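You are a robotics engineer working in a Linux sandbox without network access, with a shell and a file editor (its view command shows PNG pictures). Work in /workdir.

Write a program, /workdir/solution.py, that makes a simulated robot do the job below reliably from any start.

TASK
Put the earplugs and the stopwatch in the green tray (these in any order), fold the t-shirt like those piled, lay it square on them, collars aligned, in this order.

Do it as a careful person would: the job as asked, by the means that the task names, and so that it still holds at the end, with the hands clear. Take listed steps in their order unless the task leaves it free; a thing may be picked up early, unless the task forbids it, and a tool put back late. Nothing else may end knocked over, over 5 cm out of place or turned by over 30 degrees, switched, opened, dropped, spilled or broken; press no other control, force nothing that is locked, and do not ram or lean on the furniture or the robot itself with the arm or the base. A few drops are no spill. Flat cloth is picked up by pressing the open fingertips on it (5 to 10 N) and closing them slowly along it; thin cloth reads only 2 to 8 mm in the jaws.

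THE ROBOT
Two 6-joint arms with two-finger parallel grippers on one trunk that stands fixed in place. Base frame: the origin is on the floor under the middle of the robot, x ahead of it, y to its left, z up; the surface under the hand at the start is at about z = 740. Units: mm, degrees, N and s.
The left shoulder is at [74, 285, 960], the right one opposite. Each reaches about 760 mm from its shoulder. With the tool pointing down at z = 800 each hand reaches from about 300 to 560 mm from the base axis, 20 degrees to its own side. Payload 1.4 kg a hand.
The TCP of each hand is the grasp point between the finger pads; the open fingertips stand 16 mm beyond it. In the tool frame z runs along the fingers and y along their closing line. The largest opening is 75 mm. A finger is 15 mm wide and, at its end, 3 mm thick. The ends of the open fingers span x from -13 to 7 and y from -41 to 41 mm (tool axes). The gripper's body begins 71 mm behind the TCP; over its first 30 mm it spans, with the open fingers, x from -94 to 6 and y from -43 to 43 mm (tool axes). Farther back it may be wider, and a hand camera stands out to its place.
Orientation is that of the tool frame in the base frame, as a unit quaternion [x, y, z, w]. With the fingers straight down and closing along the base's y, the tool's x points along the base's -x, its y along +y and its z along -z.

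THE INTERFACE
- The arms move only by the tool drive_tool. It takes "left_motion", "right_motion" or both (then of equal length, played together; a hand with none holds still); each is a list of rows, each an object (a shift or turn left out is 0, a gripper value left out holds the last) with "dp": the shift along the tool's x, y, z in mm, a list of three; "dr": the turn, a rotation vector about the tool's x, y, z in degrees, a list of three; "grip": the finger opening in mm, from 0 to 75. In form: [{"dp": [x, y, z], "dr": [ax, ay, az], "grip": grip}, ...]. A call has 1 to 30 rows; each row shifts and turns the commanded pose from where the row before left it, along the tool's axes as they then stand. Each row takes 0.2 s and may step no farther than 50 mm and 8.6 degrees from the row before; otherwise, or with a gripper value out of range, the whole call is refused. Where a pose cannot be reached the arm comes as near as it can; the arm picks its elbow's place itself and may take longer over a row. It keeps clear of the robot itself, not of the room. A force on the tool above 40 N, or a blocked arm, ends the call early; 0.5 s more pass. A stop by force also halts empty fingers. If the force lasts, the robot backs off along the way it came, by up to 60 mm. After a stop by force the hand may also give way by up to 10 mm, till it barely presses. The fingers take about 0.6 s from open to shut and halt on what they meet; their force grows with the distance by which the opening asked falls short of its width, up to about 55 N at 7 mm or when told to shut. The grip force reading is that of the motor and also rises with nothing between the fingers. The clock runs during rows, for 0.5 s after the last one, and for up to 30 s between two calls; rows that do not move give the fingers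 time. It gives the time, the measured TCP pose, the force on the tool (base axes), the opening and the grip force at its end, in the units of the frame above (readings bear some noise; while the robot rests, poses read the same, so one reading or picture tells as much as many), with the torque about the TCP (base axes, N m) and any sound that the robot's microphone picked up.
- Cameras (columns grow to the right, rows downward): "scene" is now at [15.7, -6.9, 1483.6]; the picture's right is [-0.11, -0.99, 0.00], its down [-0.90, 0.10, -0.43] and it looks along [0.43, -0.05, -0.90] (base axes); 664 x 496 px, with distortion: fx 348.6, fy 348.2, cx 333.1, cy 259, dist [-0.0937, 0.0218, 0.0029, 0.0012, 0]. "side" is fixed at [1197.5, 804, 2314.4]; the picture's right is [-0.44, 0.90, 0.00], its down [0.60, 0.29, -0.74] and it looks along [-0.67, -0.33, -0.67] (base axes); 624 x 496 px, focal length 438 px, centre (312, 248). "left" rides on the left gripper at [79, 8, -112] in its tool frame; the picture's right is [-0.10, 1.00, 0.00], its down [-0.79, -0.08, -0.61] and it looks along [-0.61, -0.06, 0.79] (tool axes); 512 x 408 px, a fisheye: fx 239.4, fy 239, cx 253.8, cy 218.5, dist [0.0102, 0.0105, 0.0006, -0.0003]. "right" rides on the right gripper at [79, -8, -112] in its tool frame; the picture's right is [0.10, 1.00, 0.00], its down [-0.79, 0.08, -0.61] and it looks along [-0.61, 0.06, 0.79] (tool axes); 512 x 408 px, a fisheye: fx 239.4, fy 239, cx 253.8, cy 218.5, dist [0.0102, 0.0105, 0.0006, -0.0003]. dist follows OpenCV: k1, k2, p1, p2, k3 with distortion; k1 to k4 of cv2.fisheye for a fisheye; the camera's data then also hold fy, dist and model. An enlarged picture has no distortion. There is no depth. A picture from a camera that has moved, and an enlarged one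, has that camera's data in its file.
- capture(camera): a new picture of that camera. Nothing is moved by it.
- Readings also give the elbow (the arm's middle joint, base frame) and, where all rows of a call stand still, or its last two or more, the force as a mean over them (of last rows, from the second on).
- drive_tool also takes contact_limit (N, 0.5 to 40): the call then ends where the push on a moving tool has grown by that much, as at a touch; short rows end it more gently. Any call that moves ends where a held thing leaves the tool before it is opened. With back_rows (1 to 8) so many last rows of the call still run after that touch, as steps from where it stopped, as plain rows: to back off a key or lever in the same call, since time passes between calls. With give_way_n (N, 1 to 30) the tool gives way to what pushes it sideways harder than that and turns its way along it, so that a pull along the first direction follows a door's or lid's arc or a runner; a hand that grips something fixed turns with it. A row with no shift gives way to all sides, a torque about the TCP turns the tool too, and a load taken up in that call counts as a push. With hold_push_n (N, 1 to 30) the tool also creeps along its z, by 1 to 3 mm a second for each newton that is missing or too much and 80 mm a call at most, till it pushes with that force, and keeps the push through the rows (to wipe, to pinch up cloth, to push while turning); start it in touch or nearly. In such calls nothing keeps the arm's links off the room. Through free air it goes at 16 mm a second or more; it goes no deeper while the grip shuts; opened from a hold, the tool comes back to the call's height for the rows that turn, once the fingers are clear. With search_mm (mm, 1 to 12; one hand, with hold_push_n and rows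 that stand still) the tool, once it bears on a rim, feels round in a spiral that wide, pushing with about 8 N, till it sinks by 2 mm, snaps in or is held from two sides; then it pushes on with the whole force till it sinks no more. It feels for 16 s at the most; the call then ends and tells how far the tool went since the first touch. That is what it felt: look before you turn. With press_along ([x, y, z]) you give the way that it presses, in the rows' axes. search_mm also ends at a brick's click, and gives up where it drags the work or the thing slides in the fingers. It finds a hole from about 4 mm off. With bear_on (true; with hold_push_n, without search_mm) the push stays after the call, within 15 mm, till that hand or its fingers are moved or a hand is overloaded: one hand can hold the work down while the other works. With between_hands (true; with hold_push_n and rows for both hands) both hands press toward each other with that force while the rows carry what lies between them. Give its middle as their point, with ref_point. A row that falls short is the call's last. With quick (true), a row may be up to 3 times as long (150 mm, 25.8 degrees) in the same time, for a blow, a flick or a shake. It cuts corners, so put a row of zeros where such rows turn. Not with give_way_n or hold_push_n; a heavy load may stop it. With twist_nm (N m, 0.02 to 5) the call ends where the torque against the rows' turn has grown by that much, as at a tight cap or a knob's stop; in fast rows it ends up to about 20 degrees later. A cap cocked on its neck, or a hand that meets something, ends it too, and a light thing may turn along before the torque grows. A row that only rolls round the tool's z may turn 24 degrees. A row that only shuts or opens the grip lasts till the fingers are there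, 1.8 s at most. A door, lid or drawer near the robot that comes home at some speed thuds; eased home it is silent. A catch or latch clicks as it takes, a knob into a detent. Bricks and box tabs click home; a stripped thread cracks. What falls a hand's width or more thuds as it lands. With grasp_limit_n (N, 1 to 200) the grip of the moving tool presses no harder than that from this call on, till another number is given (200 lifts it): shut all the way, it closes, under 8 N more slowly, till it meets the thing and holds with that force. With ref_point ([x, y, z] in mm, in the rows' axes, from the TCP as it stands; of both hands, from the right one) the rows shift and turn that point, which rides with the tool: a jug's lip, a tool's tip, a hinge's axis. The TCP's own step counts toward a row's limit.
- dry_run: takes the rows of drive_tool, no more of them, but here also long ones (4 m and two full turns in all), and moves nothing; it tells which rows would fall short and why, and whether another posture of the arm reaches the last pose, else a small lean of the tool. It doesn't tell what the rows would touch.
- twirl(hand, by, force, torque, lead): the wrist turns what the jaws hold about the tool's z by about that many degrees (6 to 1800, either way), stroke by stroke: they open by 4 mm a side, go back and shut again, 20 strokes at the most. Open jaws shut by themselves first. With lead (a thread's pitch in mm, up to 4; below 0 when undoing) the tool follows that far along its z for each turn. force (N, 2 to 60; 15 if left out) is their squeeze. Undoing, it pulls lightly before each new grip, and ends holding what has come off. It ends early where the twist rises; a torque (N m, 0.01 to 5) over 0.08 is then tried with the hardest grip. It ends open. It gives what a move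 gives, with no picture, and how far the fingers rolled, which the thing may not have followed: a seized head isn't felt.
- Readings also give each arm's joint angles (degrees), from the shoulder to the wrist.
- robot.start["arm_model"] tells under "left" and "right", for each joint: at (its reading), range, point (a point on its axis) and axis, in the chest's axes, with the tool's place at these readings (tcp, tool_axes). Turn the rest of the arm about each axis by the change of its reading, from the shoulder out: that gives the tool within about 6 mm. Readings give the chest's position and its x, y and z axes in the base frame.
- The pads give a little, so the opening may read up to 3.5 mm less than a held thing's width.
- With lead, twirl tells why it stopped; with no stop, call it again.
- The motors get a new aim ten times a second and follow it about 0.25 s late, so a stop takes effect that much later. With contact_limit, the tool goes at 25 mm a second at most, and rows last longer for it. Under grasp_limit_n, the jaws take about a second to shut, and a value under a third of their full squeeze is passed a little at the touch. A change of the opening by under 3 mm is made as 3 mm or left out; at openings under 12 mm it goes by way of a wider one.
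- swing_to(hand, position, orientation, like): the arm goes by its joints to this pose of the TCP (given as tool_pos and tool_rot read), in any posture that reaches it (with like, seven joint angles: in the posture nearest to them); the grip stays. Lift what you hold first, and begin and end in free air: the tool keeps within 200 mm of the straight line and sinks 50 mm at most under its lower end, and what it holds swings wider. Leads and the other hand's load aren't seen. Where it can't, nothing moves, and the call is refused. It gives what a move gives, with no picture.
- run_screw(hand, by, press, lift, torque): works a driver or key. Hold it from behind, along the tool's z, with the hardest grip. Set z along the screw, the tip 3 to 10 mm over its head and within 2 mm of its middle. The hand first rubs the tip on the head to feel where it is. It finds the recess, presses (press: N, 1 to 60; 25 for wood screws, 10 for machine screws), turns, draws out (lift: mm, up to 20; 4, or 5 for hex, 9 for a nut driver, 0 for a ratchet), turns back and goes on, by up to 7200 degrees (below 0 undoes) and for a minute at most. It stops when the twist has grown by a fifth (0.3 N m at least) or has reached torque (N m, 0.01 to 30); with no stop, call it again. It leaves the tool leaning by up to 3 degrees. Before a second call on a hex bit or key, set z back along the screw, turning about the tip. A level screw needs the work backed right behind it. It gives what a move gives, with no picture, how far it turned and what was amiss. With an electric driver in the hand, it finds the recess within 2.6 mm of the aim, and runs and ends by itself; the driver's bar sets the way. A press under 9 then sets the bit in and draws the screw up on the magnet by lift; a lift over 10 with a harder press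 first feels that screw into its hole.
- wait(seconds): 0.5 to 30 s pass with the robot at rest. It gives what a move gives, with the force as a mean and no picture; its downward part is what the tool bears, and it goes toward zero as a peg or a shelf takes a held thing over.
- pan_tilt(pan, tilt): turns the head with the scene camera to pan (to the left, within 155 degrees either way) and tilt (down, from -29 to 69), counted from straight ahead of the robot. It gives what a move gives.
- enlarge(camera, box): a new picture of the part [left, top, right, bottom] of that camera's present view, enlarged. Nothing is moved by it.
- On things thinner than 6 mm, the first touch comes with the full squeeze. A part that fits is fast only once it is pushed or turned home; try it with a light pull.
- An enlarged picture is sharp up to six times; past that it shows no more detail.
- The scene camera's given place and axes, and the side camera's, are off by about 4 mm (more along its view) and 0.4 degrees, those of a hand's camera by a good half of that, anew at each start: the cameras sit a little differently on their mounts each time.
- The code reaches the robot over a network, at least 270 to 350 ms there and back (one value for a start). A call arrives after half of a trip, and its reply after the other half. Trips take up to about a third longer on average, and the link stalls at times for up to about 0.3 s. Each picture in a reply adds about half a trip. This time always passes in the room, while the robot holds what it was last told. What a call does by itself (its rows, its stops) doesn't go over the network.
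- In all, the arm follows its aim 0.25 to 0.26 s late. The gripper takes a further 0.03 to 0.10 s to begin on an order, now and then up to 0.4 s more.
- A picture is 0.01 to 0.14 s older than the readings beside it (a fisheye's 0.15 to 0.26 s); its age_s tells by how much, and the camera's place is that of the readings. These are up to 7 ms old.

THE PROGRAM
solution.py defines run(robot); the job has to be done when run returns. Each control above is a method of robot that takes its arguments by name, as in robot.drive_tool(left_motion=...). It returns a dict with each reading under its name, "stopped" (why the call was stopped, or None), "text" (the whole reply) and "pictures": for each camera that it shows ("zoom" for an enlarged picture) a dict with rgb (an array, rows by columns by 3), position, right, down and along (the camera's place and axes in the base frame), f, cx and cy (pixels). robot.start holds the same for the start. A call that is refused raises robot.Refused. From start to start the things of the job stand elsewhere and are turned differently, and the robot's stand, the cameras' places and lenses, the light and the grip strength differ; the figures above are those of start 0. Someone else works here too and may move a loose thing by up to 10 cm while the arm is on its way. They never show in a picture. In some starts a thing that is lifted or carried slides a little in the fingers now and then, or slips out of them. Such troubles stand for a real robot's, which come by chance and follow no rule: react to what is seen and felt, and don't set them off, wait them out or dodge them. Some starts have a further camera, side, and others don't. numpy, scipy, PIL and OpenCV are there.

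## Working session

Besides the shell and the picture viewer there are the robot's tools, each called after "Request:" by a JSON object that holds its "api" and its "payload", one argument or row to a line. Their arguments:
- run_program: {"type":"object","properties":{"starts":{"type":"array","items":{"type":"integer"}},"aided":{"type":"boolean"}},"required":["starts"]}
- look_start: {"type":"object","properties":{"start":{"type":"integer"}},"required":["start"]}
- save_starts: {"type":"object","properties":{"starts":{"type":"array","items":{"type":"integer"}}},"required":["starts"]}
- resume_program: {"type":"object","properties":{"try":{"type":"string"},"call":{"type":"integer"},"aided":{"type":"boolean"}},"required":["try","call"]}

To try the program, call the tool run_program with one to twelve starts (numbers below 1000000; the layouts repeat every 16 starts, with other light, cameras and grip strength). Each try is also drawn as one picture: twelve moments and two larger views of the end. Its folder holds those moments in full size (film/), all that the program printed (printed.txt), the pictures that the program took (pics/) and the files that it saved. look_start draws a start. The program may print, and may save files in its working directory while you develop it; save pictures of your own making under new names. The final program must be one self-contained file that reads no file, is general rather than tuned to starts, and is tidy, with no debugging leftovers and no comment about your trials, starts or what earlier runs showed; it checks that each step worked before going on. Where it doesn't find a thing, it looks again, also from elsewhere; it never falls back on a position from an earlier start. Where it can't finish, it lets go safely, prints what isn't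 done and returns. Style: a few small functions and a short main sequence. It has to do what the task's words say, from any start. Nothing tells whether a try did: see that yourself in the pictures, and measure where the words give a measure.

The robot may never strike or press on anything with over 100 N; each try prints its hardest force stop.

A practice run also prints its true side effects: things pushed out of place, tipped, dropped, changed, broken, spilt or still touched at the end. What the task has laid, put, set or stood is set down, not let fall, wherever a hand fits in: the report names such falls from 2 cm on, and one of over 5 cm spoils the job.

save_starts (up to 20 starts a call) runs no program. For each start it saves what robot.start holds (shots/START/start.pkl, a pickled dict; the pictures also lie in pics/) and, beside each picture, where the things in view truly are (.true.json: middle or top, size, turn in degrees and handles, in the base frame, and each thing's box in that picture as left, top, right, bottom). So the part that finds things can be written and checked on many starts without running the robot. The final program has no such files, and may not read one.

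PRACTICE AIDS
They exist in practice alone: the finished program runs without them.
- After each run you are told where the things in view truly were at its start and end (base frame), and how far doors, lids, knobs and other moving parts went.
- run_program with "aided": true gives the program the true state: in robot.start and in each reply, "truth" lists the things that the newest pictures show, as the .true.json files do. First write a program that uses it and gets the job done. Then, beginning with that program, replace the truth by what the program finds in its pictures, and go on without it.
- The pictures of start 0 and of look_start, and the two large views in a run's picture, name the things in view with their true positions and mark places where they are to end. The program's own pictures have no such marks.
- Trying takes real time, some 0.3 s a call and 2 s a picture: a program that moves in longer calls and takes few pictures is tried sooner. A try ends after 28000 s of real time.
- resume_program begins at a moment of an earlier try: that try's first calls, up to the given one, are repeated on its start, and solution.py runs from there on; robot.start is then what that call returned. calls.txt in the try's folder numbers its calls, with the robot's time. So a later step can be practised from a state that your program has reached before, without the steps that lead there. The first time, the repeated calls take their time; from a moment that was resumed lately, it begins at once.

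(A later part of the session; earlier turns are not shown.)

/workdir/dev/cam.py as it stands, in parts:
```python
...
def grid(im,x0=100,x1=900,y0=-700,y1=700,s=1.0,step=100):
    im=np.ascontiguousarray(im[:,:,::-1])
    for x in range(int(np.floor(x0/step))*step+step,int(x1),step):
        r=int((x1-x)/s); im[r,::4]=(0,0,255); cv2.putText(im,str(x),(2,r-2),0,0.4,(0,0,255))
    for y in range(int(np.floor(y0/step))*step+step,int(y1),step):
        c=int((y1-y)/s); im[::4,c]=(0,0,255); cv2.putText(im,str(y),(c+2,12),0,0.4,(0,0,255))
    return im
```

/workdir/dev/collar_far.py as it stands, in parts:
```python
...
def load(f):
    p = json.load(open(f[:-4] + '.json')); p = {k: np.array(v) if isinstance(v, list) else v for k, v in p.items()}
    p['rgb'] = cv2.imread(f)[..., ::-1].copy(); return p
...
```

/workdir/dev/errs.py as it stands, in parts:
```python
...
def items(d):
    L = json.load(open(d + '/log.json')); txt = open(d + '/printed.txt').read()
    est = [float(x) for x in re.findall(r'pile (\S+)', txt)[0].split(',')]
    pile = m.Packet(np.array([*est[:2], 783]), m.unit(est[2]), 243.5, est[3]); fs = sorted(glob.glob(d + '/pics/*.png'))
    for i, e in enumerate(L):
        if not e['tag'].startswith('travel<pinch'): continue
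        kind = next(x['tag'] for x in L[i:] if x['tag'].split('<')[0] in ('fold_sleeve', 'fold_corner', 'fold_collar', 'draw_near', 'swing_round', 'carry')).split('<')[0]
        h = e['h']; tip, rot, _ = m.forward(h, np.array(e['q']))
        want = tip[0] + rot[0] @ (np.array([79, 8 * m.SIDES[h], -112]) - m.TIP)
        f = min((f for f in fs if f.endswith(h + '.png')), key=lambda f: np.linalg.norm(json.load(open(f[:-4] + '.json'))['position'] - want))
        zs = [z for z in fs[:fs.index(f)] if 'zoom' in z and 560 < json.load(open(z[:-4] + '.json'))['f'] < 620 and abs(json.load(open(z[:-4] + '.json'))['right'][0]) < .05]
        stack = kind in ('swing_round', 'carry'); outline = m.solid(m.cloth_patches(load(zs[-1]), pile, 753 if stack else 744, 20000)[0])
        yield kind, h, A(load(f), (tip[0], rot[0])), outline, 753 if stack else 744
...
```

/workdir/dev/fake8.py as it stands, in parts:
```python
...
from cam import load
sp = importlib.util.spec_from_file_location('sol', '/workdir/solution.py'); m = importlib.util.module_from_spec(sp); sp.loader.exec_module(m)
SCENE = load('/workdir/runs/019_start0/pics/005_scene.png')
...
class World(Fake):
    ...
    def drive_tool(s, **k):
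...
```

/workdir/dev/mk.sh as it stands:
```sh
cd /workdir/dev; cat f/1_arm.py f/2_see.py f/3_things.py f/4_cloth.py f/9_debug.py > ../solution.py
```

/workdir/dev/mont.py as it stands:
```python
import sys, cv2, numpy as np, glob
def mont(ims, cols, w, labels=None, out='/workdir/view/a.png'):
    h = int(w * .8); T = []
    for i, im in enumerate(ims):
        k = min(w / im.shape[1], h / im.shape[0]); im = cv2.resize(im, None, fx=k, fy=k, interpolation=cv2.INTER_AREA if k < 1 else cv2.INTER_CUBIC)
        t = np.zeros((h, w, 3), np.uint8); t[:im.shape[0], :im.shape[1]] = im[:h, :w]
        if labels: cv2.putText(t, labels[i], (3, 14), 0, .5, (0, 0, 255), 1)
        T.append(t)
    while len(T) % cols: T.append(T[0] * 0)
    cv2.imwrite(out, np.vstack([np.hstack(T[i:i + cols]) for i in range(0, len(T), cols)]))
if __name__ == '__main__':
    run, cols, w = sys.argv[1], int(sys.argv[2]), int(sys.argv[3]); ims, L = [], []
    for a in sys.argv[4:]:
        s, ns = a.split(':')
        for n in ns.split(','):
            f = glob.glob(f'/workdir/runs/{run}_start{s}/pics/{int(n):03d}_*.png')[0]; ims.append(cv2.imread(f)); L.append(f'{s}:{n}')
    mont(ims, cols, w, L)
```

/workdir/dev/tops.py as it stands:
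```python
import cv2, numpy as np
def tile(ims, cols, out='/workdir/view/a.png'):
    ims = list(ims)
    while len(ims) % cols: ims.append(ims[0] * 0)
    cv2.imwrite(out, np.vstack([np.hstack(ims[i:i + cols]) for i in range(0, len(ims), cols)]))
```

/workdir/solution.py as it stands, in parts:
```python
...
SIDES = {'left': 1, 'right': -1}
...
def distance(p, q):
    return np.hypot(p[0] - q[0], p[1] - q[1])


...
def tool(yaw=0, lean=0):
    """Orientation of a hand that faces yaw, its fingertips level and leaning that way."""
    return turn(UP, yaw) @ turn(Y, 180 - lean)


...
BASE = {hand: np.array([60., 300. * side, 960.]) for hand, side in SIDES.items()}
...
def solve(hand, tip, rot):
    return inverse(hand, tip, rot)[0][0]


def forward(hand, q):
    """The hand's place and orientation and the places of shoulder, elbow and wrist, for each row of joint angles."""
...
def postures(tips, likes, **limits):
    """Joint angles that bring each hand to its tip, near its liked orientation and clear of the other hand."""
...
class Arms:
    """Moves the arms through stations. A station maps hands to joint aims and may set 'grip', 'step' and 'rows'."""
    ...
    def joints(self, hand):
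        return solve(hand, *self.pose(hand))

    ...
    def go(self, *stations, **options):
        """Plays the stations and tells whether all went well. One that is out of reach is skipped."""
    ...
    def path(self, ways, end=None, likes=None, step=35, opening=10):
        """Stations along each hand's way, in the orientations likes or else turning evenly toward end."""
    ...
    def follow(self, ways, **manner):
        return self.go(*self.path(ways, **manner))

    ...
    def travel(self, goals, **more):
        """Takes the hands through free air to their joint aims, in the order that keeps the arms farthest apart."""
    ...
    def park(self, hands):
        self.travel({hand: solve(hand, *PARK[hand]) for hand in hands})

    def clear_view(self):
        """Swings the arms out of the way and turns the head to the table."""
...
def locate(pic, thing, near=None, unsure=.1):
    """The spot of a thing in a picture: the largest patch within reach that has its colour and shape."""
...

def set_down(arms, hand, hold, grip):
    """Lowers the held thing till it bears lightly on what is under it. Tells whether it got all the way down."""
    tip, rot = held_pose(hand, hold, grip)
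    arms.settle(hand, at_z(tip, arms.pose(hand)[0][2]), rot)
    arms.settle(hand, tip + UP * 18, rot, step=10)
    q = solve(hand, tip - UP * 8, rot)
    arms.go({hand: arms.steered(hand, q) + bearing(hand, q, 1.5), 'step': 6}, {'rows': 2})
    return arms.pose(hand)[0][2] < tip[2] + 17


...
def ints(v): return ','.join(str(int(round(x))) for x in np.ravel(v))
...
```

```bash
cd /workdir/dev; cat > fric.py <<'E'
import sys, json, glob, importlib.util, numpy as np
sp = importlib.util.spec_from_file_location('sol', '/workdir/solution.py'); m = importlib.util.module_from_spec(sp); sp.loader.exec_module(m)
R=[]
for f in glob.glob('/workdir/runs/02[1-9]_start*/log.json'):
    prev={}
    for e in json.load(open(f)):
        h=e['h']; p=prev.get(h); prev[h]=e
        if p is None: continue
        q=np.array(e['q']); tip=m.forward(h,q)[0][0]
        if e['tag'].startswith(('settle<take','travel<take','travel<pinch','settle<set_down')) and tip[2]>760:
            R.append(np.r_[np.array(e['aim'])-q, q-np.array(p['q']), q, m.distance(tip,m.BASE[h]), h=='left', e['tag'].startswith('settle'), int(f.split('start')[1].split('/')[0]), np.array(e['aim'])-np.array(p['aim']), 'set_down' in e['tag']])
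R=np.array(R); np.save('fric.npy',R); print(R.shape)
import matplotlib; matplotlib.use('Agg'); import matplotlib.pyplot as plt
fig,ax=plt.subplots(2,3,figsize=(15,9))
for j,a in enumerate(ax.ravel()):
    for s,c in ((1,'r'),(-1,'b')):
        k=(R[:,6+j]*s>.4)&(R[:,20]>0)
        a.plot(R[k,18],R[k,j],c+'.',ms=3)
    a.set_title('joint %d'%(j+1)); a.set_ylim(-4,4); a.grid()
plt.tight_layout(); plt.savefig('/workdir/view/a.png',dpi=80)
E
python fric.py
```

```text
(1593, 29)Traceback (most recent call last):
  File "/workdir/dev/fric.py", line 13, in <module>
    import matplotlib; matplotlib.use('Agg'); import matplotlib.pyplot as plt
    ^^^^^^^^^^^^^^^^^
ModuleNotFoundError: No module named 'matplotlib'
```

View /workdir/view/a.png

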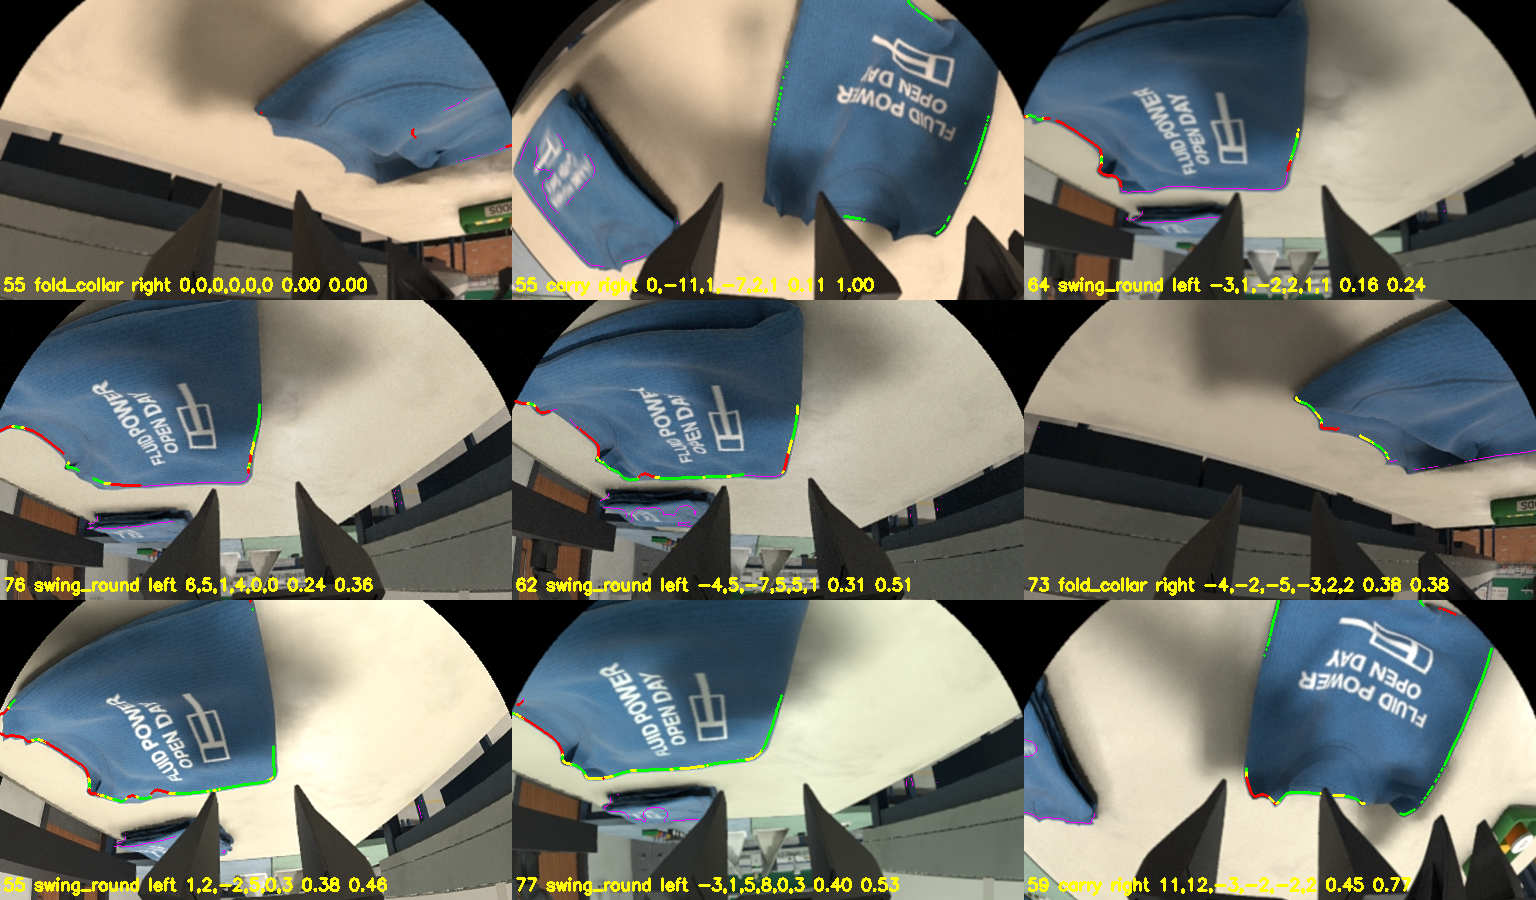

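```bash
cd /workdir/dev; cat > fric2.py <<'E'
import numpy as np
R=np.load('fric.npy')
for j in range(6):
    print('joint',j+1)
    for s in (1,-1):
        out=[]
        for lo,hi in ((200,400),(400,500),(500,580),(580,650),(650,700),(700,800)):
            k=(R[:,6+j]*s>.4)&(R[:,20]>0)&(R[:,18]>lo)&(R[:,18]<=hi)&(R[:,28]==0)
            out.append('%5.2f±%.2f(%3d)'%(np.median(R[k,j]),np.std(R[k,j]),k.sum()) if k.sum()>2 else '       -       ')
        print('  +' if s>0 else '  -',*out)
print('travel')
for j in range(4):
    print('joint',j+1)
    for s in (1,-1):
        out=[]
        for lo,hi in ((200,400),(400,500),(500,580),(580,650),(650,700),(700,800)):
            k=(R[:,6+j]*s>.4)&(R[:,20]==0)&(R[:,18]>lo)&(R[:,18]<=hi)&(R[:,28]==0)
            out.append('%5.2f±%.2f(%3d)'%(np.median(R[k,j]),np.std(R[k,j]),k.sum()) if k.sum()>2 else '       -       ')
        print('  +' if s>0 else '  -',*out)
E
python fric2.py
python - <<'E'
import json,numpy as np
np.set_printoptions(precision=2,suppress=True,linewidth=150)
for e in json.load(open('/workdir/runs/029_start90/log.json')):
    if 130<e['t']<210 and e['h']=='right': print(round(e['t'],1),e['tag'][:12],np.array(e['q'][:4]),np.array(e['aim'][:4])-e['q'][:4])
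E
```

```text
joint 1
  +  0.40±0.26( 55)  0.42±0.11( 10)  0.44±0.12( 12)        -         0.41±0.02(  3)  0.52±0.44(  7)
  - -0.42±0.23( 60) -0.50±0.12( 26) -0.39±0.13( 36) -0.37±0.17(  6) -0.38±0.08( 11) -0.39±0.30(  7)
joint 2
  +  0.85±0.26(179)  1.29±0.21( 60)  1.45±0.28(102)  1.48±0.29( 22)  1.55±0.44( 55)  1.58±1.49( 46)
  -        -               -               -               -               -        -3.98±1.73(  8)
joint 3
  +  0.64±0.32(156)  0.71±0.30( 51)  0.65±0.53( 82)  0.70±0.47( 14)  0.81±0.83( 34)  3.56±2.20( 23)
  - -1.01±0.64( 15) -1.18±0.35(  6) -1.31±0.57( 15) -1.40±0.70(  5) -0.92±0.88( 17) -0.32±2.71( 39)
joint 4
  +  0.71±0.37( 11)        -               -               -         0.87±0.12(  5)  0.26±1.40( 22)
  - -0.93±0.38(169) -1.07±0.31( 62) -0.91±0.41(104) -1.19±0.41( 23) -1.04±0.46( 61) -1.79±1.04( 38)
joint 5
  +  0.80±0.26( 74)  0.94±0.27( 25)  0.81±0.25( 16)        -         0.59±0.18( 10)  0.68±0.28( 10)
  - -0.71±0.33( 23) -0.83±0.19( 16) -1.04±0.28( 41) -0.56±0.22(  6) -0.57±0.28( 18) -0.90±0.21( 17)
joint 6
  +  0.78±0.24( 38)  0.76±0.19( 24)  0.76±0.17( 49)  0.58±0.15(  6)  0.69±0.22( 16)  0.70±0.24( 20)
  - -0.80±0.26( 72) -0.86±0.23( 26) -0.72±0.19( 17)        -        -0.84±0.20(  7) -1.12±0.39(  5)
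travel
joint 1
  + -0.08±0.30( 43) -0.23±0.23( 62) -0.13±0.28( 61) -0.22±0.22( 49) -0.21±0.31( 38) -0.15±0.40( 25)
  - -0.18±0.37( 93)  0.14±0.28(101)  0.11±0.30( 34)  0.04±0.22( 65)  0.39±0.28( 10)        -       
joint 2
  +  1.15±0.65( 50)  1.33±0.56(159)  1.43±0.56( 86)  1.56±0.63(113)  1.69±0.98( 48)  1.17±2.28( 27)
  - -1.12±0.50( 82) -1.97±0.33(  4) -1.88±0.18(  9)        -               -               -       
joint 3
  +  0.69±0.53(118)  0.93±0.51(  8)  0.63±0.37( 21)  0.41±0.41(  5)        -               -       
  - -1.05±0.72( 18) -1.16±0.98(156) -1.19±1.01( 74) -1.32±1.30(109) -1.40±1.77( 48) -0.05±2.36( 27)
joint 4
  +  0.87±0.59(  4)  0.30±0.53( 12)  0.91±0.82( 17)        -               -               -       
  - -0.79±0.48(131) -0.84±0.61(149) -0.98±0.49( 77) -1.03±0.76(114) -1.06±0.90( 48) -1.70±2.45( 27)
135.6 travel<take [ 5.92 69.39 32.39 21.14] [ 0.4  -0.84  1.88 -1.96]
138.5 settle<take [ 6.01 78.04 23.66 20.07] [ 0.7  -0.95  2.11 -2.59]
141.1 settle<take [ 6.1  77.93 25.49 17.12] [ 0.83 -1.99  4.35 -2.34]
143.0 settle<take [ 6.24 81.52 20.41 21.67] [ 0.83 -1.16  2.7  -0.52]
144.4 settle<take [ 6.23 81.5  19.95 22.21] [ 0.84 -3.49  6.76 -3.26]
145.7 settle<take [ 6.19 80.72 25.77 19.02] [ 0.88 -5.05  5.   -2.23]
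147.9 set_grip<wit [ 5.83 81.91 21.49 20.92] [ 0.35 -1.75  4.49 -1.56]
150.2 withdraw<mov [ 4.88 72.74 25.46 24.79] [ 0.57 -4.68  2.54  0.52]
155.3 travel<park [-63.23  32.16  60.4   87.99] [ 0.15 -3.51  2.18  0.79]
165.1 travel<take [ 5.81 68.55 33.91 20.71] [ 0.51 -0.01  0.37 -1.54]
167.7 settle<take [ 5.98 78.48 22.82 20.85] [ 0.85 -0.95  2.01 -2.45]
170.0 settle<take [ 6.07 78.08 25.03 17.69] [ 1.08 -2.15  4.93 -2.96]
172.0 settle<take [ 6.12 82.04 19.36 22.34] [ 1.28 -1.79  4.   -1.31]
173.4 settle<take [ 6.32 81.42 23.5  21.38] [ 1.28 -4.17  4.75 -2.76]
175.2 settle<take [ 6.38 80.86 23.5  20.49] [ 1.22 -5.98  5.51 -3.31]
177.5 set_grip<wit [ 5.99 82.14 19.47 22.06] [ 0.39 -1.82  4.19 -1.19]
179.6 withdraw<mov [ 6.06 73.68 23.83 23.45] [ 0.66 -5.14  4.77  0.22]
184.8 travel<park [-62.85  32.19  59.89  88.54] [-0.24 -3.54  2.68  0.23]
194.5 travel<take [ 5.46 69.38 32.18 21.9 ] [ 0.86 -0.83  2.1  -2.72]
197.2 settle<take [ 5.83 78.75 22.01 20.59] [ 1.39 -1.43  3.27 -3.61]
199.8 settle<take [ 6.63 78.38 26.19 16.48] [ 1.31 -2.84  4.32 -2.3 ]
201.7 settle<take [ 6.69 82.06 19.58 21.82] [ 1.25 -1.88  4.04 -1.31]
203.3 settle<take [ 5.46 81.66 23.13 20.98] [ 0.66 -4.57  5.41 -2.88]
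205.1 settle<take [ 5.81 80.04 24.55 19.63] [ 1.41 -5.62  5.37 -3.11]
207.4 set_grip<wit [ 5.24 81.03 21.28 21.15] [ 0.57 -1.51  3.4  -1.13]
209.7 withdraw<mov [ 4.88 73.52 23.92 24.24] [ 0.6  -5.13  4.83 -0.38]
```

```bash
cd /workdir/dev; python - <<'E'
import json,numpy as np,glob
np.set_printoptions(precision=2,suppress=True,linewidth=150)
for e in json.load(open('/workdir/runs/029_start90/log.json')):
    if e['h']=='right' and (e['t']<60 or 'park' in e['tag']): print(round(e['t'],1),e['tag'][:12],np.array(e['q'][:6]),np.array(e['aim'][:6])-e['q'][:6])
for s in (86,88,79,66):
  print(s)
  for e in json.load(open(f'/workdir/runs/029_start{s}/log.json')):
    if e['h']=='right' and ('park' in e['tag']): print(round(e['t'],1),e['tag'][:12],np.array(e['aim'][:6])-e['q'][:6])
E
```

```text
18.4 travel<take [-27.46  39.04  72.69  52.01  43.   -68.2 ] [ 0.15  1.67  0.56 -0.88  1.04 -0.85]
21.5 settle<take [-26.1   47.36  75.45  42.42  44.02 -69.28] [ 0.29  1.35  0.57 -0.78  1.04 -0.51]
24.1 settle<take [-26.76  48.51  75.91  40.01  44.11 -68.81] [-0.41  1.65  0.38 -0.32  0.95  0.69]
25.5 settle<take [-26.93  50.48  75.94  39.32  44.49 -69.07] [-0.24  1.42  0.35 -1.63  0.57 -0.65]
29.2 set_grip<tak [-26.88  50.39  75.97  39.49  44.64 -68.93] [-0.05 -0.43 -0.1   0.43 -0.14 -0.14]
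40.0 bring<move [71.08 60.48 47.93 26.67 -0.08  0.16] [-0.19  1.55 -1.53  0.31 -0.72  0.64]
41.5 settle<set_d [70.24 61.44 46.99 26.15 -0.44 -0.08] [-0.26  1.19 -1.07 -1.78 -0.36 -0.72]
43.5 settle<set_d [70.6  63.72 49.6  20.4   0.22 -0.18] [ 0.29  1.56 -0.13 -0.83  0.58 -0.62]
46.2 set_down<mov [70.31 66.13 49.   18.74  0.01  0.13] [-0.32  3.28 -0.77 -0.14 -0.81  0.67]
48.6 set_grip<wit [70.34 65.92 49.07 18.64  0.12  0.14] [-0.03 -0.27 -0.08  0.59 -0.12 -0.01]
50.7 withdraw<mov [70.34 57.57 43.55 33.25  0.19  0.11] [-0.   -1.91 -1.55  1.72 -0.07  0.03]
59.4 travel<park [-63.09  30.46  61.42  88.38  -0.44  -2.42] [ 0.01 -1.82  1.16  0.4   0.44 -0.66]
155.3 travel<park [-63.23  32.16  60.4   87.99  -0.21  -2.2 ] [ 0.15 -3.51  2.18  0.79  0.21 -0.88]
184.8 travel<park [-62.85  32.19  59.89  88.54  -0.94  -1.82] [-0.24 -3.54  2.68  0.23  0.94 -1.26]
214.7 travel<park [-62.86  31.75  61.33  87.39  -0.97  -1.93] [-0.23 -3.1   1.25  1.38  0.97 -1.15]
244.2 travel<park [-63.18  32.72  59.52  88.38  -0.94  -2.15] [ 0.1  -4.07  3.06  0.4   0.94 -0.93]
279.1 travel<park [-63.05  32.07  60.48  88.24  -0.91  -1.96] [-0.04 -3.42  2.1   0.54  0.91 -1.12]
314.0 travel<park [-63.04  31.84  61.09  87.46  -0.25  -1.86] [-0.04 -3.19  1.49  1.32  0.25 -1.22]
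342.9 travel<park [-62.71  32.6   60.03  88.2    0.02  -1.78] [-0.38 -3.95  2.55  0.58 -0.02 -1.3 ]
375.3 travel<park [-62.8   31.52  61.47  87.42   0.01  -1.77] [-0.29 -2.88  1.11  1.36 -0.01 -1.31]
86
62.8 travel<park [-0.14 -1.55  0.77  0.64  0.63 -0.97]
159.6 travel<park [ 0.26 -1.58  0.49  1.02  0.32 -0.77]
251.4 travel<park [ 0.3  -2.04  0.8   0.81  0.82 -0.63]
275.9 travel<park [ 0.21 -1.07 -1.76  1.24 -0.35 -1.13]
313.8 travel<park [ 0.46  1.22 -1.    0.73 -0.64  1.37]
389.5 travel<park [ 0.08  1.23 -1.42  1.02 -0.83  1.16]
88
66.6 travel<park [-0.1  -1.51  0.29  0.99  0.28 -0.51]
159.3 travel<park [-0.02 -1.69  0.83  0.88  0.25 -0.54]
249.8 travel<park [ 0.15 -1.5   0.14  1.32  0.57 -0.52]
273.4 travel<park [-0.12  0.83 -0.53  0.41 -0.59 -1.04]
310.2 travel<park [ 0.41  0.98 -1.22  1.1  -0.99  1.33]
382.0 travel<park [-0.07  1.37 -1.82  1.31 -0.98  0.94]
79
58.5 travel<park [-0.19 -1.18  0.47  1.15  0.26 -0.86]
145.9 travel<park [-0.01 -2.29  1.85  0.17  0.85 -0.78]
232.1 travel<park [ 0.12 -2.06  1.29  0.67  0.89 -0.71]
268.1 travel<park [ 0.11  1.14 -1.48  1.26 -0.89  1.28]
339.0 travel<park [-0.12  0.85 -0.58  0.43 -1.02  1.05]
66
59.7 travel<park [-0.06 -1.74  0.8   0.49  0.56 -0.73]
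152.8 travel<park [ 0.05 -0.01 -0.62  0.12  0.05 -1.03]
244.6 travel<park [ 0.33 -1.8   1.1   0.45  0.03 -0.7 ]
281.8 travel<park [ 0.09  1.58 -1.53  0.75 -0.67  1.26]
358.6 travel<park [-0.38  1.42 -1.53  0.77 -0.44  1.05]
```

```bash
cd /workdir/runs; grep -o "STOP[^|]*|" 0[12]*_start*/printed.txt | cut -c1-190 | tail -40; grep -rhoi "out of reach[^\"]\{0,250\}" --include=*.txt . | sort | uniq -c | sort -rn | head -5; grep -rhoi "commanded pose is now[^\"]\{0,120\}" --include=*.txt . | sort | uniq -c | sort -rn | head -8
```

```text
021_start33/printed.txt:STOP pinch<fold_collar stopped in row 7 (right hand): the arm was blocked; the commanded pose is now the measured  |
021_start33/printed.txt:STOP pinch<fold_collar stopped in row 7 (right hand): the arm was blocked; the commanded pose is now the measured  |
021_start34/printed.txt:STOP withdraw<move stopped in row 2 (right hand): the force on the tool passed its limit at 40 N (the reading  |
021_start42/printed.txt:STOP pinch<fold_collar stopped in row 9 (right hand): the arm was blocked; the commanded pose is now the measured  |
021_start45/printed.txt:STOP pinch<swing_round stopped in row 5 (left hand): the force on the tool passed its limit at 40 N (the readings  |
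021_start46/printed.txt:STOP withdraw<move stopped in row 2 (right hand): the force on the tool passed its limit at 40 N (the reading  |
021_start46/printed.txt:STOP settle<take None reach |
021_start47/printed.txt:STOP pinch<fold_collar stopped in row 7 (right hand): the arm was blocked; the commanded pose is now the measured  |
023_start54/printed.txt:STOP take<move stopped in row 1 (left hand): the force on the tool passed its limit at 40 N (the readings  |
023_start54/printed.txt:STOP settle<take None reach |
023_start54/printed.txt:STOP settle<take None reach |
023_start54/printed.txt:STOP settle<take None reach |
023_start54/printed.txt:STOP settle<take stopped in row 3 (left hand): the force on the tool passed its limit at 47 N (the readings  |
023_start54/printed.txt:STOP close_on<pinch stopped in row 7 (right hand): the arm was blocked; the commanded pose is now the measured  |
023_start54/printed.txt:STOP fold_collar<fold_shirt stopped in row 4 (right hand): the held thing left the tool; the commanded pose is now the  |
023_start54/printed.txt:STOP close_on<pinch stopped in row 10 (right hand): the force on the tool passed its limit at 40 N (the readin  |
023_start57/printed.txt:STOP settle<take stopped in row 3 (left hand): the force on the tool passed its limit at 54 N (the readings  |
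023_start58/printed.txt:STOP close_on<pinch stopped in row 7 (right hand): the arm was blocked; the commanded pose is now the measured  |
023_start59/printed.txt:STOP close_on<pinch stopped in row 9 (right hand): the arm was blocked; the commanded pose is now the measured  |
025_start54/printed.txt:STOP fold_collar<fold_shirt stopped in row 9 (right hand): the force on the tool passed its limit at 40 N (the reading  |
025_start65/printed.txt:STOP close_on<pinch stopped in row 4 (left hand): the force on the tool passed its limit at 40 N (the readings  |
025_start65/printed.txt:STOP close_on<pinch stopped in row 4 (left hand): the force on the tool passed its limit at 40 N (the readings  |
025_start65/printed.txt:STOP close_on<pinch stopped in row 3 (right hand): the force on the tool passed its limit at 40 N (the reading  |
025_start65/printed.txt:STOP close_on<pinch stopped in row 4 (right hand): the force on the tool passed its limit at 40 N (the reading  |
025_start65/printed.txt:STOP close_on<pinch stopped in row 4 (right hand): the force on the tool passed its limit at 40 N (the reading  |
025_start65/printed.txt:STOP close_on<pinch stopped in row 2 (right hand): the force on the tool passed its limit at 40 N (the reading  |
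025_start65/printed.txt:STOP close_on<pinch stopped in row 2 (right hand): the force on the tool passed its limit at 40 N (the reading  |
025_start65/printed.txt:STOP close_on<pinch stopped in row 3 (left hand): the force on the tool passed its limit at 40 N (the readings  |
025_start65/printed.txt:STOP close_on<pinch stopped in row 5 (left hand): the force on the tool passed its limit at 40 N (the readings  |
025_start65/printed.txt:STOP close_on<pinch stopped in row 2 (left hand): the force on the tool passed its limit at 40 N (the readings  |
025_start65/printed.txt:STOP close_on<pinch stopped in row 3 (right hand): the force on the tool passed its limit at 40 N (the reading  |
025_start70/printed.txt:STOP close_on<pinch stopped in row 8 (right hand): the force on the tool passed its limit at 40 N (the reading  |
025_start70/printed.txt:STOP close_on<pinch stopped in row 4 (right hand): the force on the tool passed its limit at 40 N (the reading  |
025_start70/printed.txt:STOP close_on<pinch None  |
025_start70/printed.txt:STOP close_on<pinch stopped in row 2 (right hand): the force on the tool passed its limit at 40 N (the reading  |
025_start70/printed.txt:STOP close_on<pinch stopped in row 8 (right hand): the force on the tool passed its limit at 40 N (the reading  |
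026_start61/printed.txt:STOP set_grip<take stopped in row 5 (right hand): the held thing left the tool; the commanded pose is now the  |
029_start69/printed.txt:STOP close_on<pinch stopped in row 9 (left hand): the arm was blocked; the commanded pose is now the measured   |
029_start75/printed.txt:STOP bring<move stopped in row 6 (right hand): the held thing left the tool; the commanded pose is now the  |
029_start90/printed.txt:STOP bring<move stopped in row 9 (left hand): the held thing left the tool; the commanded pose is now the   |
      3 out of reach, approached as far as the arm can: row 4 (row 4: joint 4 at its end (1 is at the shoulder); short by 33.0 mm and 3.0 degrees)']
      2 out of reach, approached as far as the arm can: row 8 (row 8: the arm would meet the robot's body; short by 13.0 mm and 4.0 degrees)
      1 out of reach, approached as far as the arm can: row 9 (row 9: the arm would meet the robot's body; short by 26.0 mm and 0.0 degrees)
      1 out of reach, approached as far as the arm can: row 9 (row 9: joint 4 at its end (1 is at the shoulder); short by 19.0 mm and 0.0 degrees)', 
      1 out of reach, approached as far as the arm can: row 8 (row 8: the arm would meet the robot's body; short by 9.0 mm and 1.0 degrees)
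     36 commanded pose is now the measured one []
      2 commanded pose is now the measured one [
      1 commanded pose is now the measured one ['stops so far: 1, the hardest at 40 N']
      1 commanded pose is now the measured one ['stops so far: 1']
      1 commanded pose is now the measured one ['rightoached as far as the arm can: row 5 (row 5: the arm would meet the other arm; short by 3.0 mm a
      1 commanded pose is now the measured one ['left hand out of reach, approached as far as the arm can: row 30 (row 30: the arm would meet the oth
      1 commanded pose is now the measured one ['left hand out of reach, approached as far as the arm can: row 1 (row 1: the arm would meet the other
      1 commanded pose is now the measured one ['left ached as far as the arm can: row 1 (row 1: the arm would meet the other arm; short by 11.0 mm a
```

```bash
cd /workdir/dev; cat f/[1-4]*.py > ../solution.py; cat >> ../solution.py <<'E'


def run(robot):
    np.set_printoptions(precision=2, suppress=True)
    arms = Arms(robot)
    arms.clear_view()
    def probe(tag):
        for h, side in SIDES.items():
            arms.travel(postures({h: np.array([560., 300 * side, 860])}, {h: tool(0, 20)}))
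            a = arms.aim[h] - arms.joints(h)
            arms.park([h])
            print(tag, h, a, arms.aim[h] - arms.joints(h))
    probe('first')
    probe('again')
    q = solve('left', np.array([500., 400, 950]), tool(0, 0)); arms.go({'left': q})
    r = robot.drive_tool(left_motion=[{'dp': [-40, 0, -25]}] * 8)
    print(r['text'][:500]); arms.last = r; arms.aim['left'] = arms.joints('left')
    probe('reach')
    arms.clear_view()
    probe('swung')
    arms.travel(postures({'left': np.array([450., 200, 800])}, {'left': tool(0, 0)}))
    print(arms.go(*arms.path({'left': [np.array([450., 200, 720])]}), contact_limit=8), arms.last['text'][:400])
    arms.follow({'left': [np.array([450., 200, 880])]})
    arms.park(['left'])
    probe('stop')
E
```

```text
(no output)
```

Request:
{"api": "run_program", "payload": {
  "starts": [90],
  "aided": true
}}

```text
start 90: the program ran to its end; ended at 96 s after 34 calls; force stops 0; side effects: none; picture: runs/030_start90/film.png
truly, at the start (base frame, mm): earplugs middle [759.0, -222.0, 762.0], turned 80.0 degrees; odds tray top [505.0, 470.0, 744.0], turned 0.0 degrees; stopwatch middle [518.0, -434.0, 750.0], turned -42.0 degrees; blue t-shirt middle [444.0, 80.0, 742.0], its own corners (two of the hem, then the upper outer ends) [[191.0, -111.0, 742.0], [178.0, 253.0, 742.0], [561.0, 359.0, 743.0], [580.0, -190.0, 743.0]], the middle of its top edge [668.0, 88.0, 742.0], 100% lying open; folded blue t-shirt middle [302.0, -283.0, 771.0], turned -91.0 degrees; folded blue t-shirt middle [311.0, -292.0, 750.0], turned -93.0 degrees; plug-on coil middle [162.0, -860.0, 753.0], turned -90.0 degrees
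truly, at the end (base frame, mm): earplugs middle [759.0, -222.0, 762.0], turned 80.0 degrees; odds tray top [505.0, 470.0, 744.0], turned 0.0 degrees; stopwatch middle [518.0, -434.0, 750.0], turned -42.0 degrees; blue t-shirt middle [444.0, 80.0, 742.0], its own corners (two of the hem, then the upper outer ends) [[191.0, -111.0, 742.0], [178.0, 253.0, 742.0], [561.0, 359.0, 742.0], [581.0, -190.0, 742.0]], the middle of its top edge [667.0, 88.0, 742.0], 100% lying open; plug-on coil middle [162.0, -860.0, 753.0], turned -90.0 degrees; green tray middle [505.0, 470.0, 757.0], turned 0.0 degrees; plug-on coil middle [162.0, -915.0, 753.0], turned -82.0 degrees; folded blue t-shirt middle [302.0, -283.0, 771.0], turned -91.0 degrees; folded blue t-shirt middle [311.0, -292.0, 750.0], turned -93.0 degrees; plug-on coil middle [162.0, -973.0, 753.0], turned -96.0 degrees; plug-on coil middle [162.0, -1028.0, 753.0], turned -86.0 degrees
first left [ 0.1   1.21 -1.12 -0.87  0.4  -0.41] [ 0.28 -1.73  1.24  0.39 -0.56  0.85]
first right [-0.45  0.86  0.3  -1.82 -0.34  0.42] [-0.4  -1.9   1.07  0.63  0.54 -1.07]
again left [ 0.17  1.9  -2.44 -0.12  0.42 -0.57] [ 0.04 -0.9   0.27  0.79 -0.56  0.35]
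again right [-0.1   1.62 -1.79 -0.5  -0.44  0.64] [-0.04 -1.53  0.88  0.49  0.38 -0.46]
time_s: 36.5
left_tool_pos: [404.8, 501.5, 972.9]
left_tool_rot: [-0.195, 0.981, 0.004, 0.006]
left_force: [-5.9, -3.1, -1.7]
left_torque: [0.04, -0.03, 0.04]
left_finger_gap: 75.0
left_grasp_force: 0.0
left_joint angles: [-29.5, 40.9, 0.0, 50.5, 87.8, 90.2, -6.9]
left_elbow: [228.1, 395.0, 1159.1]
left hand out of reach, approached as far as the arm can: row 1 (row 1: joint 4 at its end (1 is at the shoulder); short by 47.0 mm and 0.0 degrees)
right_tool_pos: [220.2, -621.2, 939.4]
right_tool_r
reach left [ 0.28  1.07  0.73 -0.83  0.71 -0.99] [ 0.3  -2.46  1.19  0.96 -0.41 -0.01]
reach right [-0.07  1.72 -1.57 -0.93 -0.49  0.9 ] [ 0.06 -1.88  1.32  0.55  0.41 -0.36]
swung left [ 0.37  1.61 -1.85 -0.42  0.45 -0.25] [-0.07 -1.3   0.1   1.25 -0.61  0.5 ]
swung right [-0.28  1.15 -1.11 -0.93 -0.4   0.58] [ 0.01 -1.37  0.89  0.37  0.48 -0.66]
False time_s: 76.1
left_tool_pos: [450.8, 196.0, 758.2]
left_tool_rot: [0.006, 1.0, -0.01, 0.003]
left_force: [0.0, 0.2, 3.0]
left_torque: [-0.05, -0.03, 0.02]
left_finger_gap: 75.0
left_grasp_force: 0.1
left_joint angles: [13.1, 51.4, 0.0, 82.4, 45.7, 89.0, 12.4]
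left_elbow: [279.8, 249.0, 1124.9]
right_tool_pos: [219.2, -622.1, 940.8]
right_tool_rot: [0.505, 0.863, -0.003, -0.004]
right_force: [0.2, -
stop left [ 0.15  1.38 -1.45 -0.6   0.18 -0.52] [ 0.19 -1.2   0.54  0.87 -0.92  0.6 ]
stop right [ 0.6  -0.34 -0.23 -0.68 -0.38  1.01] [-0.14 -3.05  1.46  1.07  0.46 -1.48]
```

```bash
cd /workdir/dev; ls ../runs/029_start75/pics/*right.png | xargs -n1 basename | tr '\n' ' '; python - <<'E'
import glob
from mont import *
fs=sorted(glob.glob('/workdir/runs/029_start75/pics/*_right.png'))[3:12]
mont([cv2.imread(f) for f in fs],3,512,[f[-13:] for f in fs])
E
```

```text
000_right.png 019_right.png 021_right.png 077_right.png 080_right.png 084_right.png 086_right.png 089_right.png 093_right.png 095_right.png 108_right.png 111_right.png 128_right.png 131_right.png 134_right.png 137_right.png 139_right.png 142_right.png 145_right.png 157_right.png 159_right.png 163_right.png 165_right.png 167_right.png 171_right.png 173_right.png 185_right.png 187_right.png 191_right.png 193_right.png 195_right.png 198_right.png 201_right.png 213_right.png 215_right.png 261_right.png 283_right.png 295_right.png 327_right.png 
```

View /workdir/view/a.png

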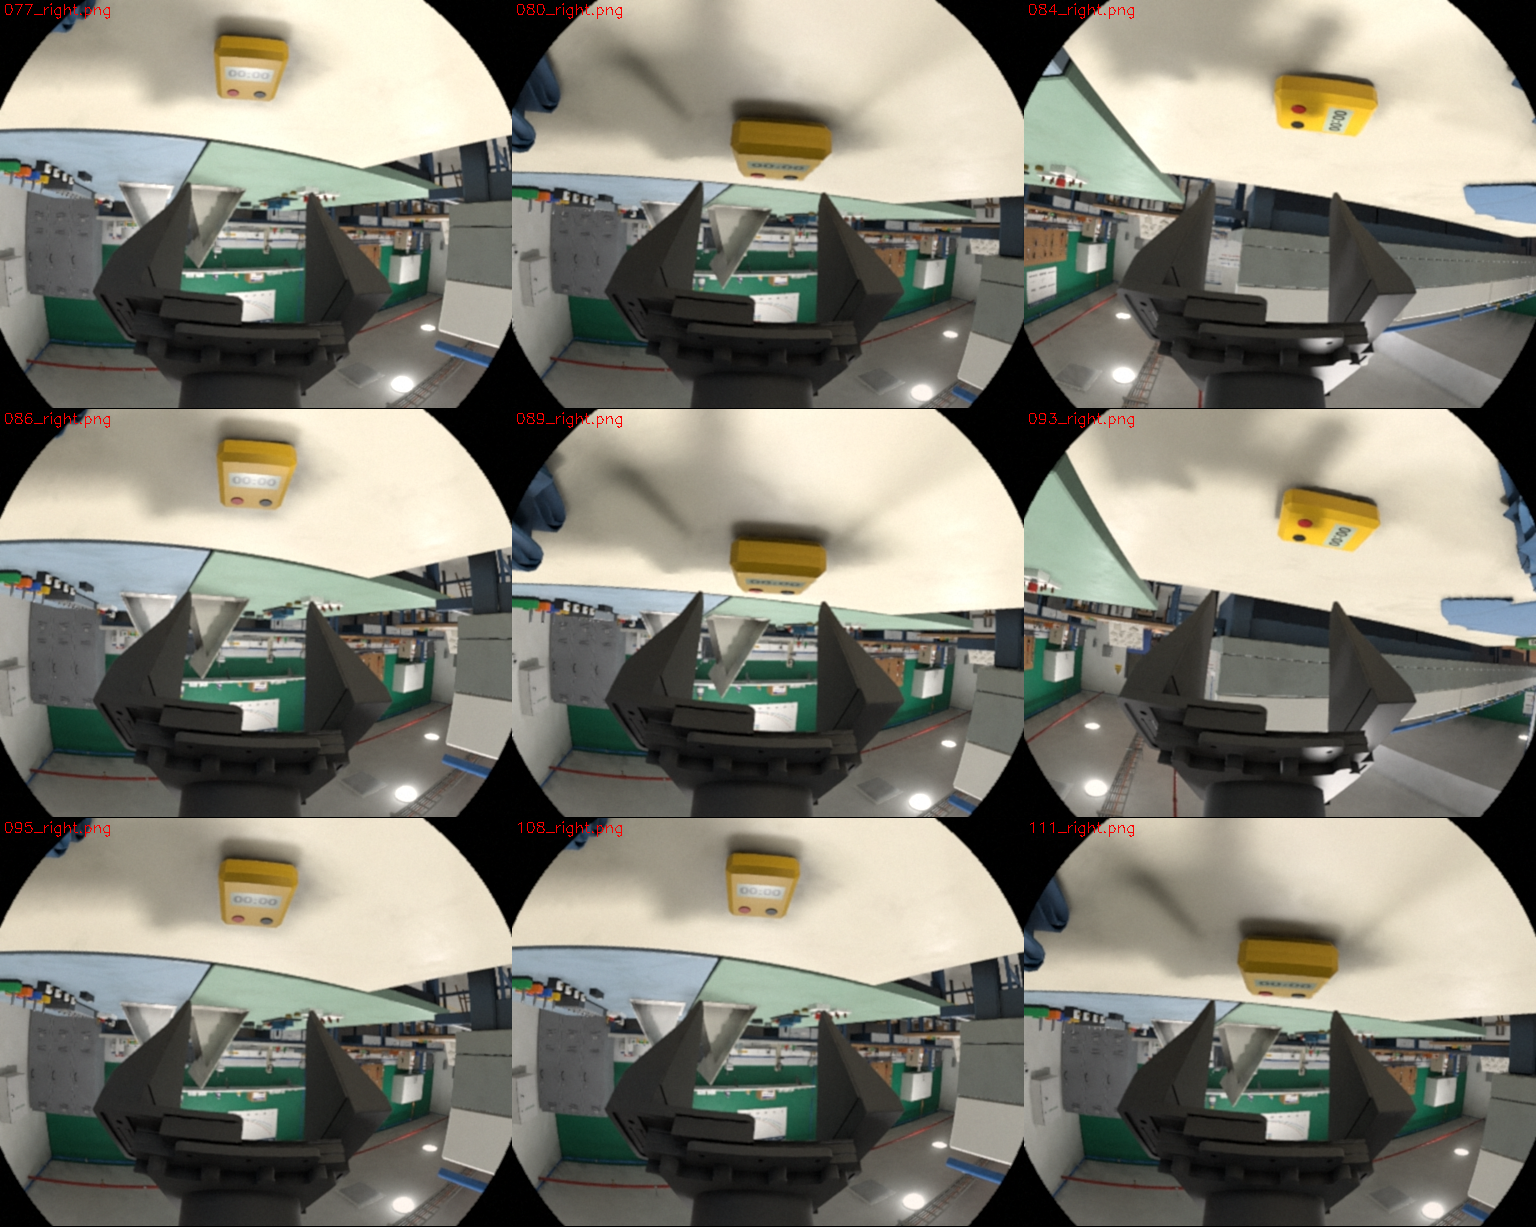

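```bash
cd /workdir/dev; sh mk.sh; sed -n 1,40p lib.py | head -60; cat ../runs/029_start75/pics/080_right.json | head -c 700
```

```text
import time
import numpy as np
import cv2
from scipy.spatial.transform import Rotation as Rot

HANDS = ('left', 'right')
BASE = {'left': np.array([60., 300.]), 'right': np.array([60., -300.])}
TIP = np.array([-3., 0., 16.])
UP = np.array([0., 0., 1.])


def unit(deg):
    return np.array([np.cos(np.radians(deg)), np.sin(np.radians(deg)), 0.])


def azimuth(hand, p):
    d = np.asarray(p)[:2] - BASE[hand]
    return np.degrees(np.arctan2(d[1], d[0]))


def tool(yaw=0, lean=0, toward=None):
    """Fingers down, camera behind (seen along yaw); the fingertips then lean toward a heading."""
    axis = np.cross(unit(yaw if toward is None else toward), UP)
    return Rot.from_rotvec(axis * np.radians(lean)) * Rot.from_euler('yz', [180, yaw], degrees=True)


HULL = np.array([(x, y, z) for x in (62, 96) for y in (-24, 24) for z in (-128, -96)]
                + [(x, y, z) for x in (-94, 6) for y in (-46, 46) for z in (-71, -105)]
                + [(-44 + 38 * np.cos(a), 38 * np.sin(a), -166) for a in np.arange(8) * np.pi / 4]) - TIP


def slack(hand, tip, m):
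    """Room to the joint limits (degrees, or mm of reach) for tool axes m (n x 3 x 3)."""
    w = tip - m @ (TIP + [44., 0., 166.3])
    r = np.linalg.norm(w[:, :2] - BASE[hand], axis=1)
    out = np.c_[(w[:, :2] - BASE[hand]) / r[:, None], 0 * r]
    x, z = m[:, :, 0], m[:, :, 2]
    pitch = np.arctan2(-z[:, 2], (z * out).sum(1))
    a, b = r - 20 - 74 * np.cos(pitch), w[:, 2] - 960 + 74 * np.sin(pitch)
    span = np.hypot(a, b)
{"position": [514.5, -338.3, 789.6], "right": [0.9468, 0.3138, -0.0715], "down": [0.0904, -0.0462, 0.9949], "along": [0.3088, -0.9484, -0.072], "f": 239.4, "cx": 253.8, "cy": 218.5, "fy": 239.0, "dist": [0.0102, 0.0105, 0.0006, -0.0003], "model": "fisheye", "age_s": 0.232}
```

```bash
cd /workdir/dev; cat > amb.py <<'E'
import sys, json, glob, importlib.util, numpy as np, cv2
sp = importlib.util.spec_from_file_location('sol', '/workdir/solution.py'); m = importlib.util.module_from_spec(sp); sp.loader.exec_module(m)
def load(f):
    p = {k: np.array(v) if isinstance(v, list) else v for k, v in json.load(open(f[:-3] + 'json')).items()}
    p['rgb'] = cv2.imread(f)[..., ::-1].copy(); return p
ls = m.least_squares; got = []
def spy(*a, **k):
    r = ls(*a, **k); got.append(r); return r
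m.least_squares = spy
import io, contextlib
for f in sorted(sum([glob.glob(f'/workdir/runs/{a}/pics/*_[rl]*t.png') for a in sys.argv[1:]], [])):
    pic = load(f)
    if pic['position'][2] > 830 or f[-13:-10] == '000': continue
    got.clear()
    with contextlib.redirect_stdout(io.StringIO()): s = m.locate(pic, m.STOPWATCH, None, 5)
    if s is not None and m.distance(s.foot, pic['position']) < 200:
        print(f.split('/')[3], f[-13:], round(pic['position'][2]), *sorted({'%.0f:%.0f(%s)' % ((r.x[3] + 90) % 180 - 90, r.cost, m.ints(r.x[:3])) for r in got[-4:]}))
E
python amb.py 029_start75 029_start90 029_start79 029_start83 029_start86 029_start88 029_start71
```

```text
Traceback (most recent call last):
  File "/workdir/dev/amb.py", line 15, in <module>
    with contextlib.redirect_stdout(io.StringIO()): s = m.locate(pic, m.STOPWATCH, None, 5)
                                                        ~~~~~~~~^^^^^^^^^^^^^^^^^^^^^^^^^^^
  File "/workdir/solution.py", line 1177, in new
    if after: after(r, *a, **k)
              ~~~~~^^^^^^^^^^^^
  File "/workdir/solution.py", line 1192, in located
    if unsure > 1: print('see', r and ints(r.foot - near) + ('' if thing is EARPLUGS else '/%.0f' % r.yaw), end=' ')
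                                           ~~~~~~~^~~~~~
TypeError: unsupported operand type(s) for -: 'float' and 'NoneType'
```

```bash
cd /workdir/dev; cat f/[1-4]*.py > ../solution.py; python amb.py 029_start75 029_start90 029_start79 029_start83 029_start86 029_start88 029_start71
```

```text
Traceback (most recent call last):
  File "/workdir/dev/amb.py", line 17, in <module>
    print(f.split('/')[3], f[-13:], round(pic['position'][2]), *sorted({'%.0f:%.0f(%s)' % ((r.x[3] + 90) % 180 - 90, r.cost, m.ints(r.x[:3])) for r in got[-4:]}))
                                                                                                                             ^^^^^^
AttributeError: module 'sol' has no attribute 'ints'
```

```bash
cd /workdir/dev; sed -i 's/m.ints(r.x\[:3\])/int(r.x[2])/' amb.py; python amb.py 029_start75 029_start90 029_start79 029_start83 029_start86 029_start88 029_start71
```

```text
029_start71 079_right.png 809 -52:502(743) -74:467(750) 2:98(747) 71:460(735)
029_start75 080_right.png 790 -50:276(716) -81:269(721) 13:90(712) 35:148(712)
029_start75 089_right.png 787 -39:333(711) -80:355(732) 19:85(710)
029_start75 111_right.png 789 -73:147(724) -75:143(724) 24:211(715) 40:245(718)
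029_start75 131_right.png 787 -43:235(712) -80:258(723) 24:95(712) 2:153(711)
029_start75 139_right.png 787 -37:316(711) -79:340(731) 14:112(710) 19:97(710)
029_start75 159_right.png 785 -49:338(715) 24:106(711) 29:135(712) 86:296(716)
029_start75 167_right.png 789 -43:388(713) -76:212(729) 14:196(704) 52:302(716)
029_start75 187_right.png 783 -28:260(709) 20:96(712) 25:117(712) 82:285(713)
029_start75 195_right.png 790 -56:436(731) -88:291(722) 14:172(707) 41:225(712)
029_start75 215_right.png 791 -47:267(715) -73:141(724) 23:195(710) 57:247(719)
029_start79 021_right.png 803 -19:76(736) -20:75(736) 61:300(725) 82:350(727)
029_start90 021_right.png 803 -43:335(747) -49:398(735) 46:46(738) 46:47(737)
```

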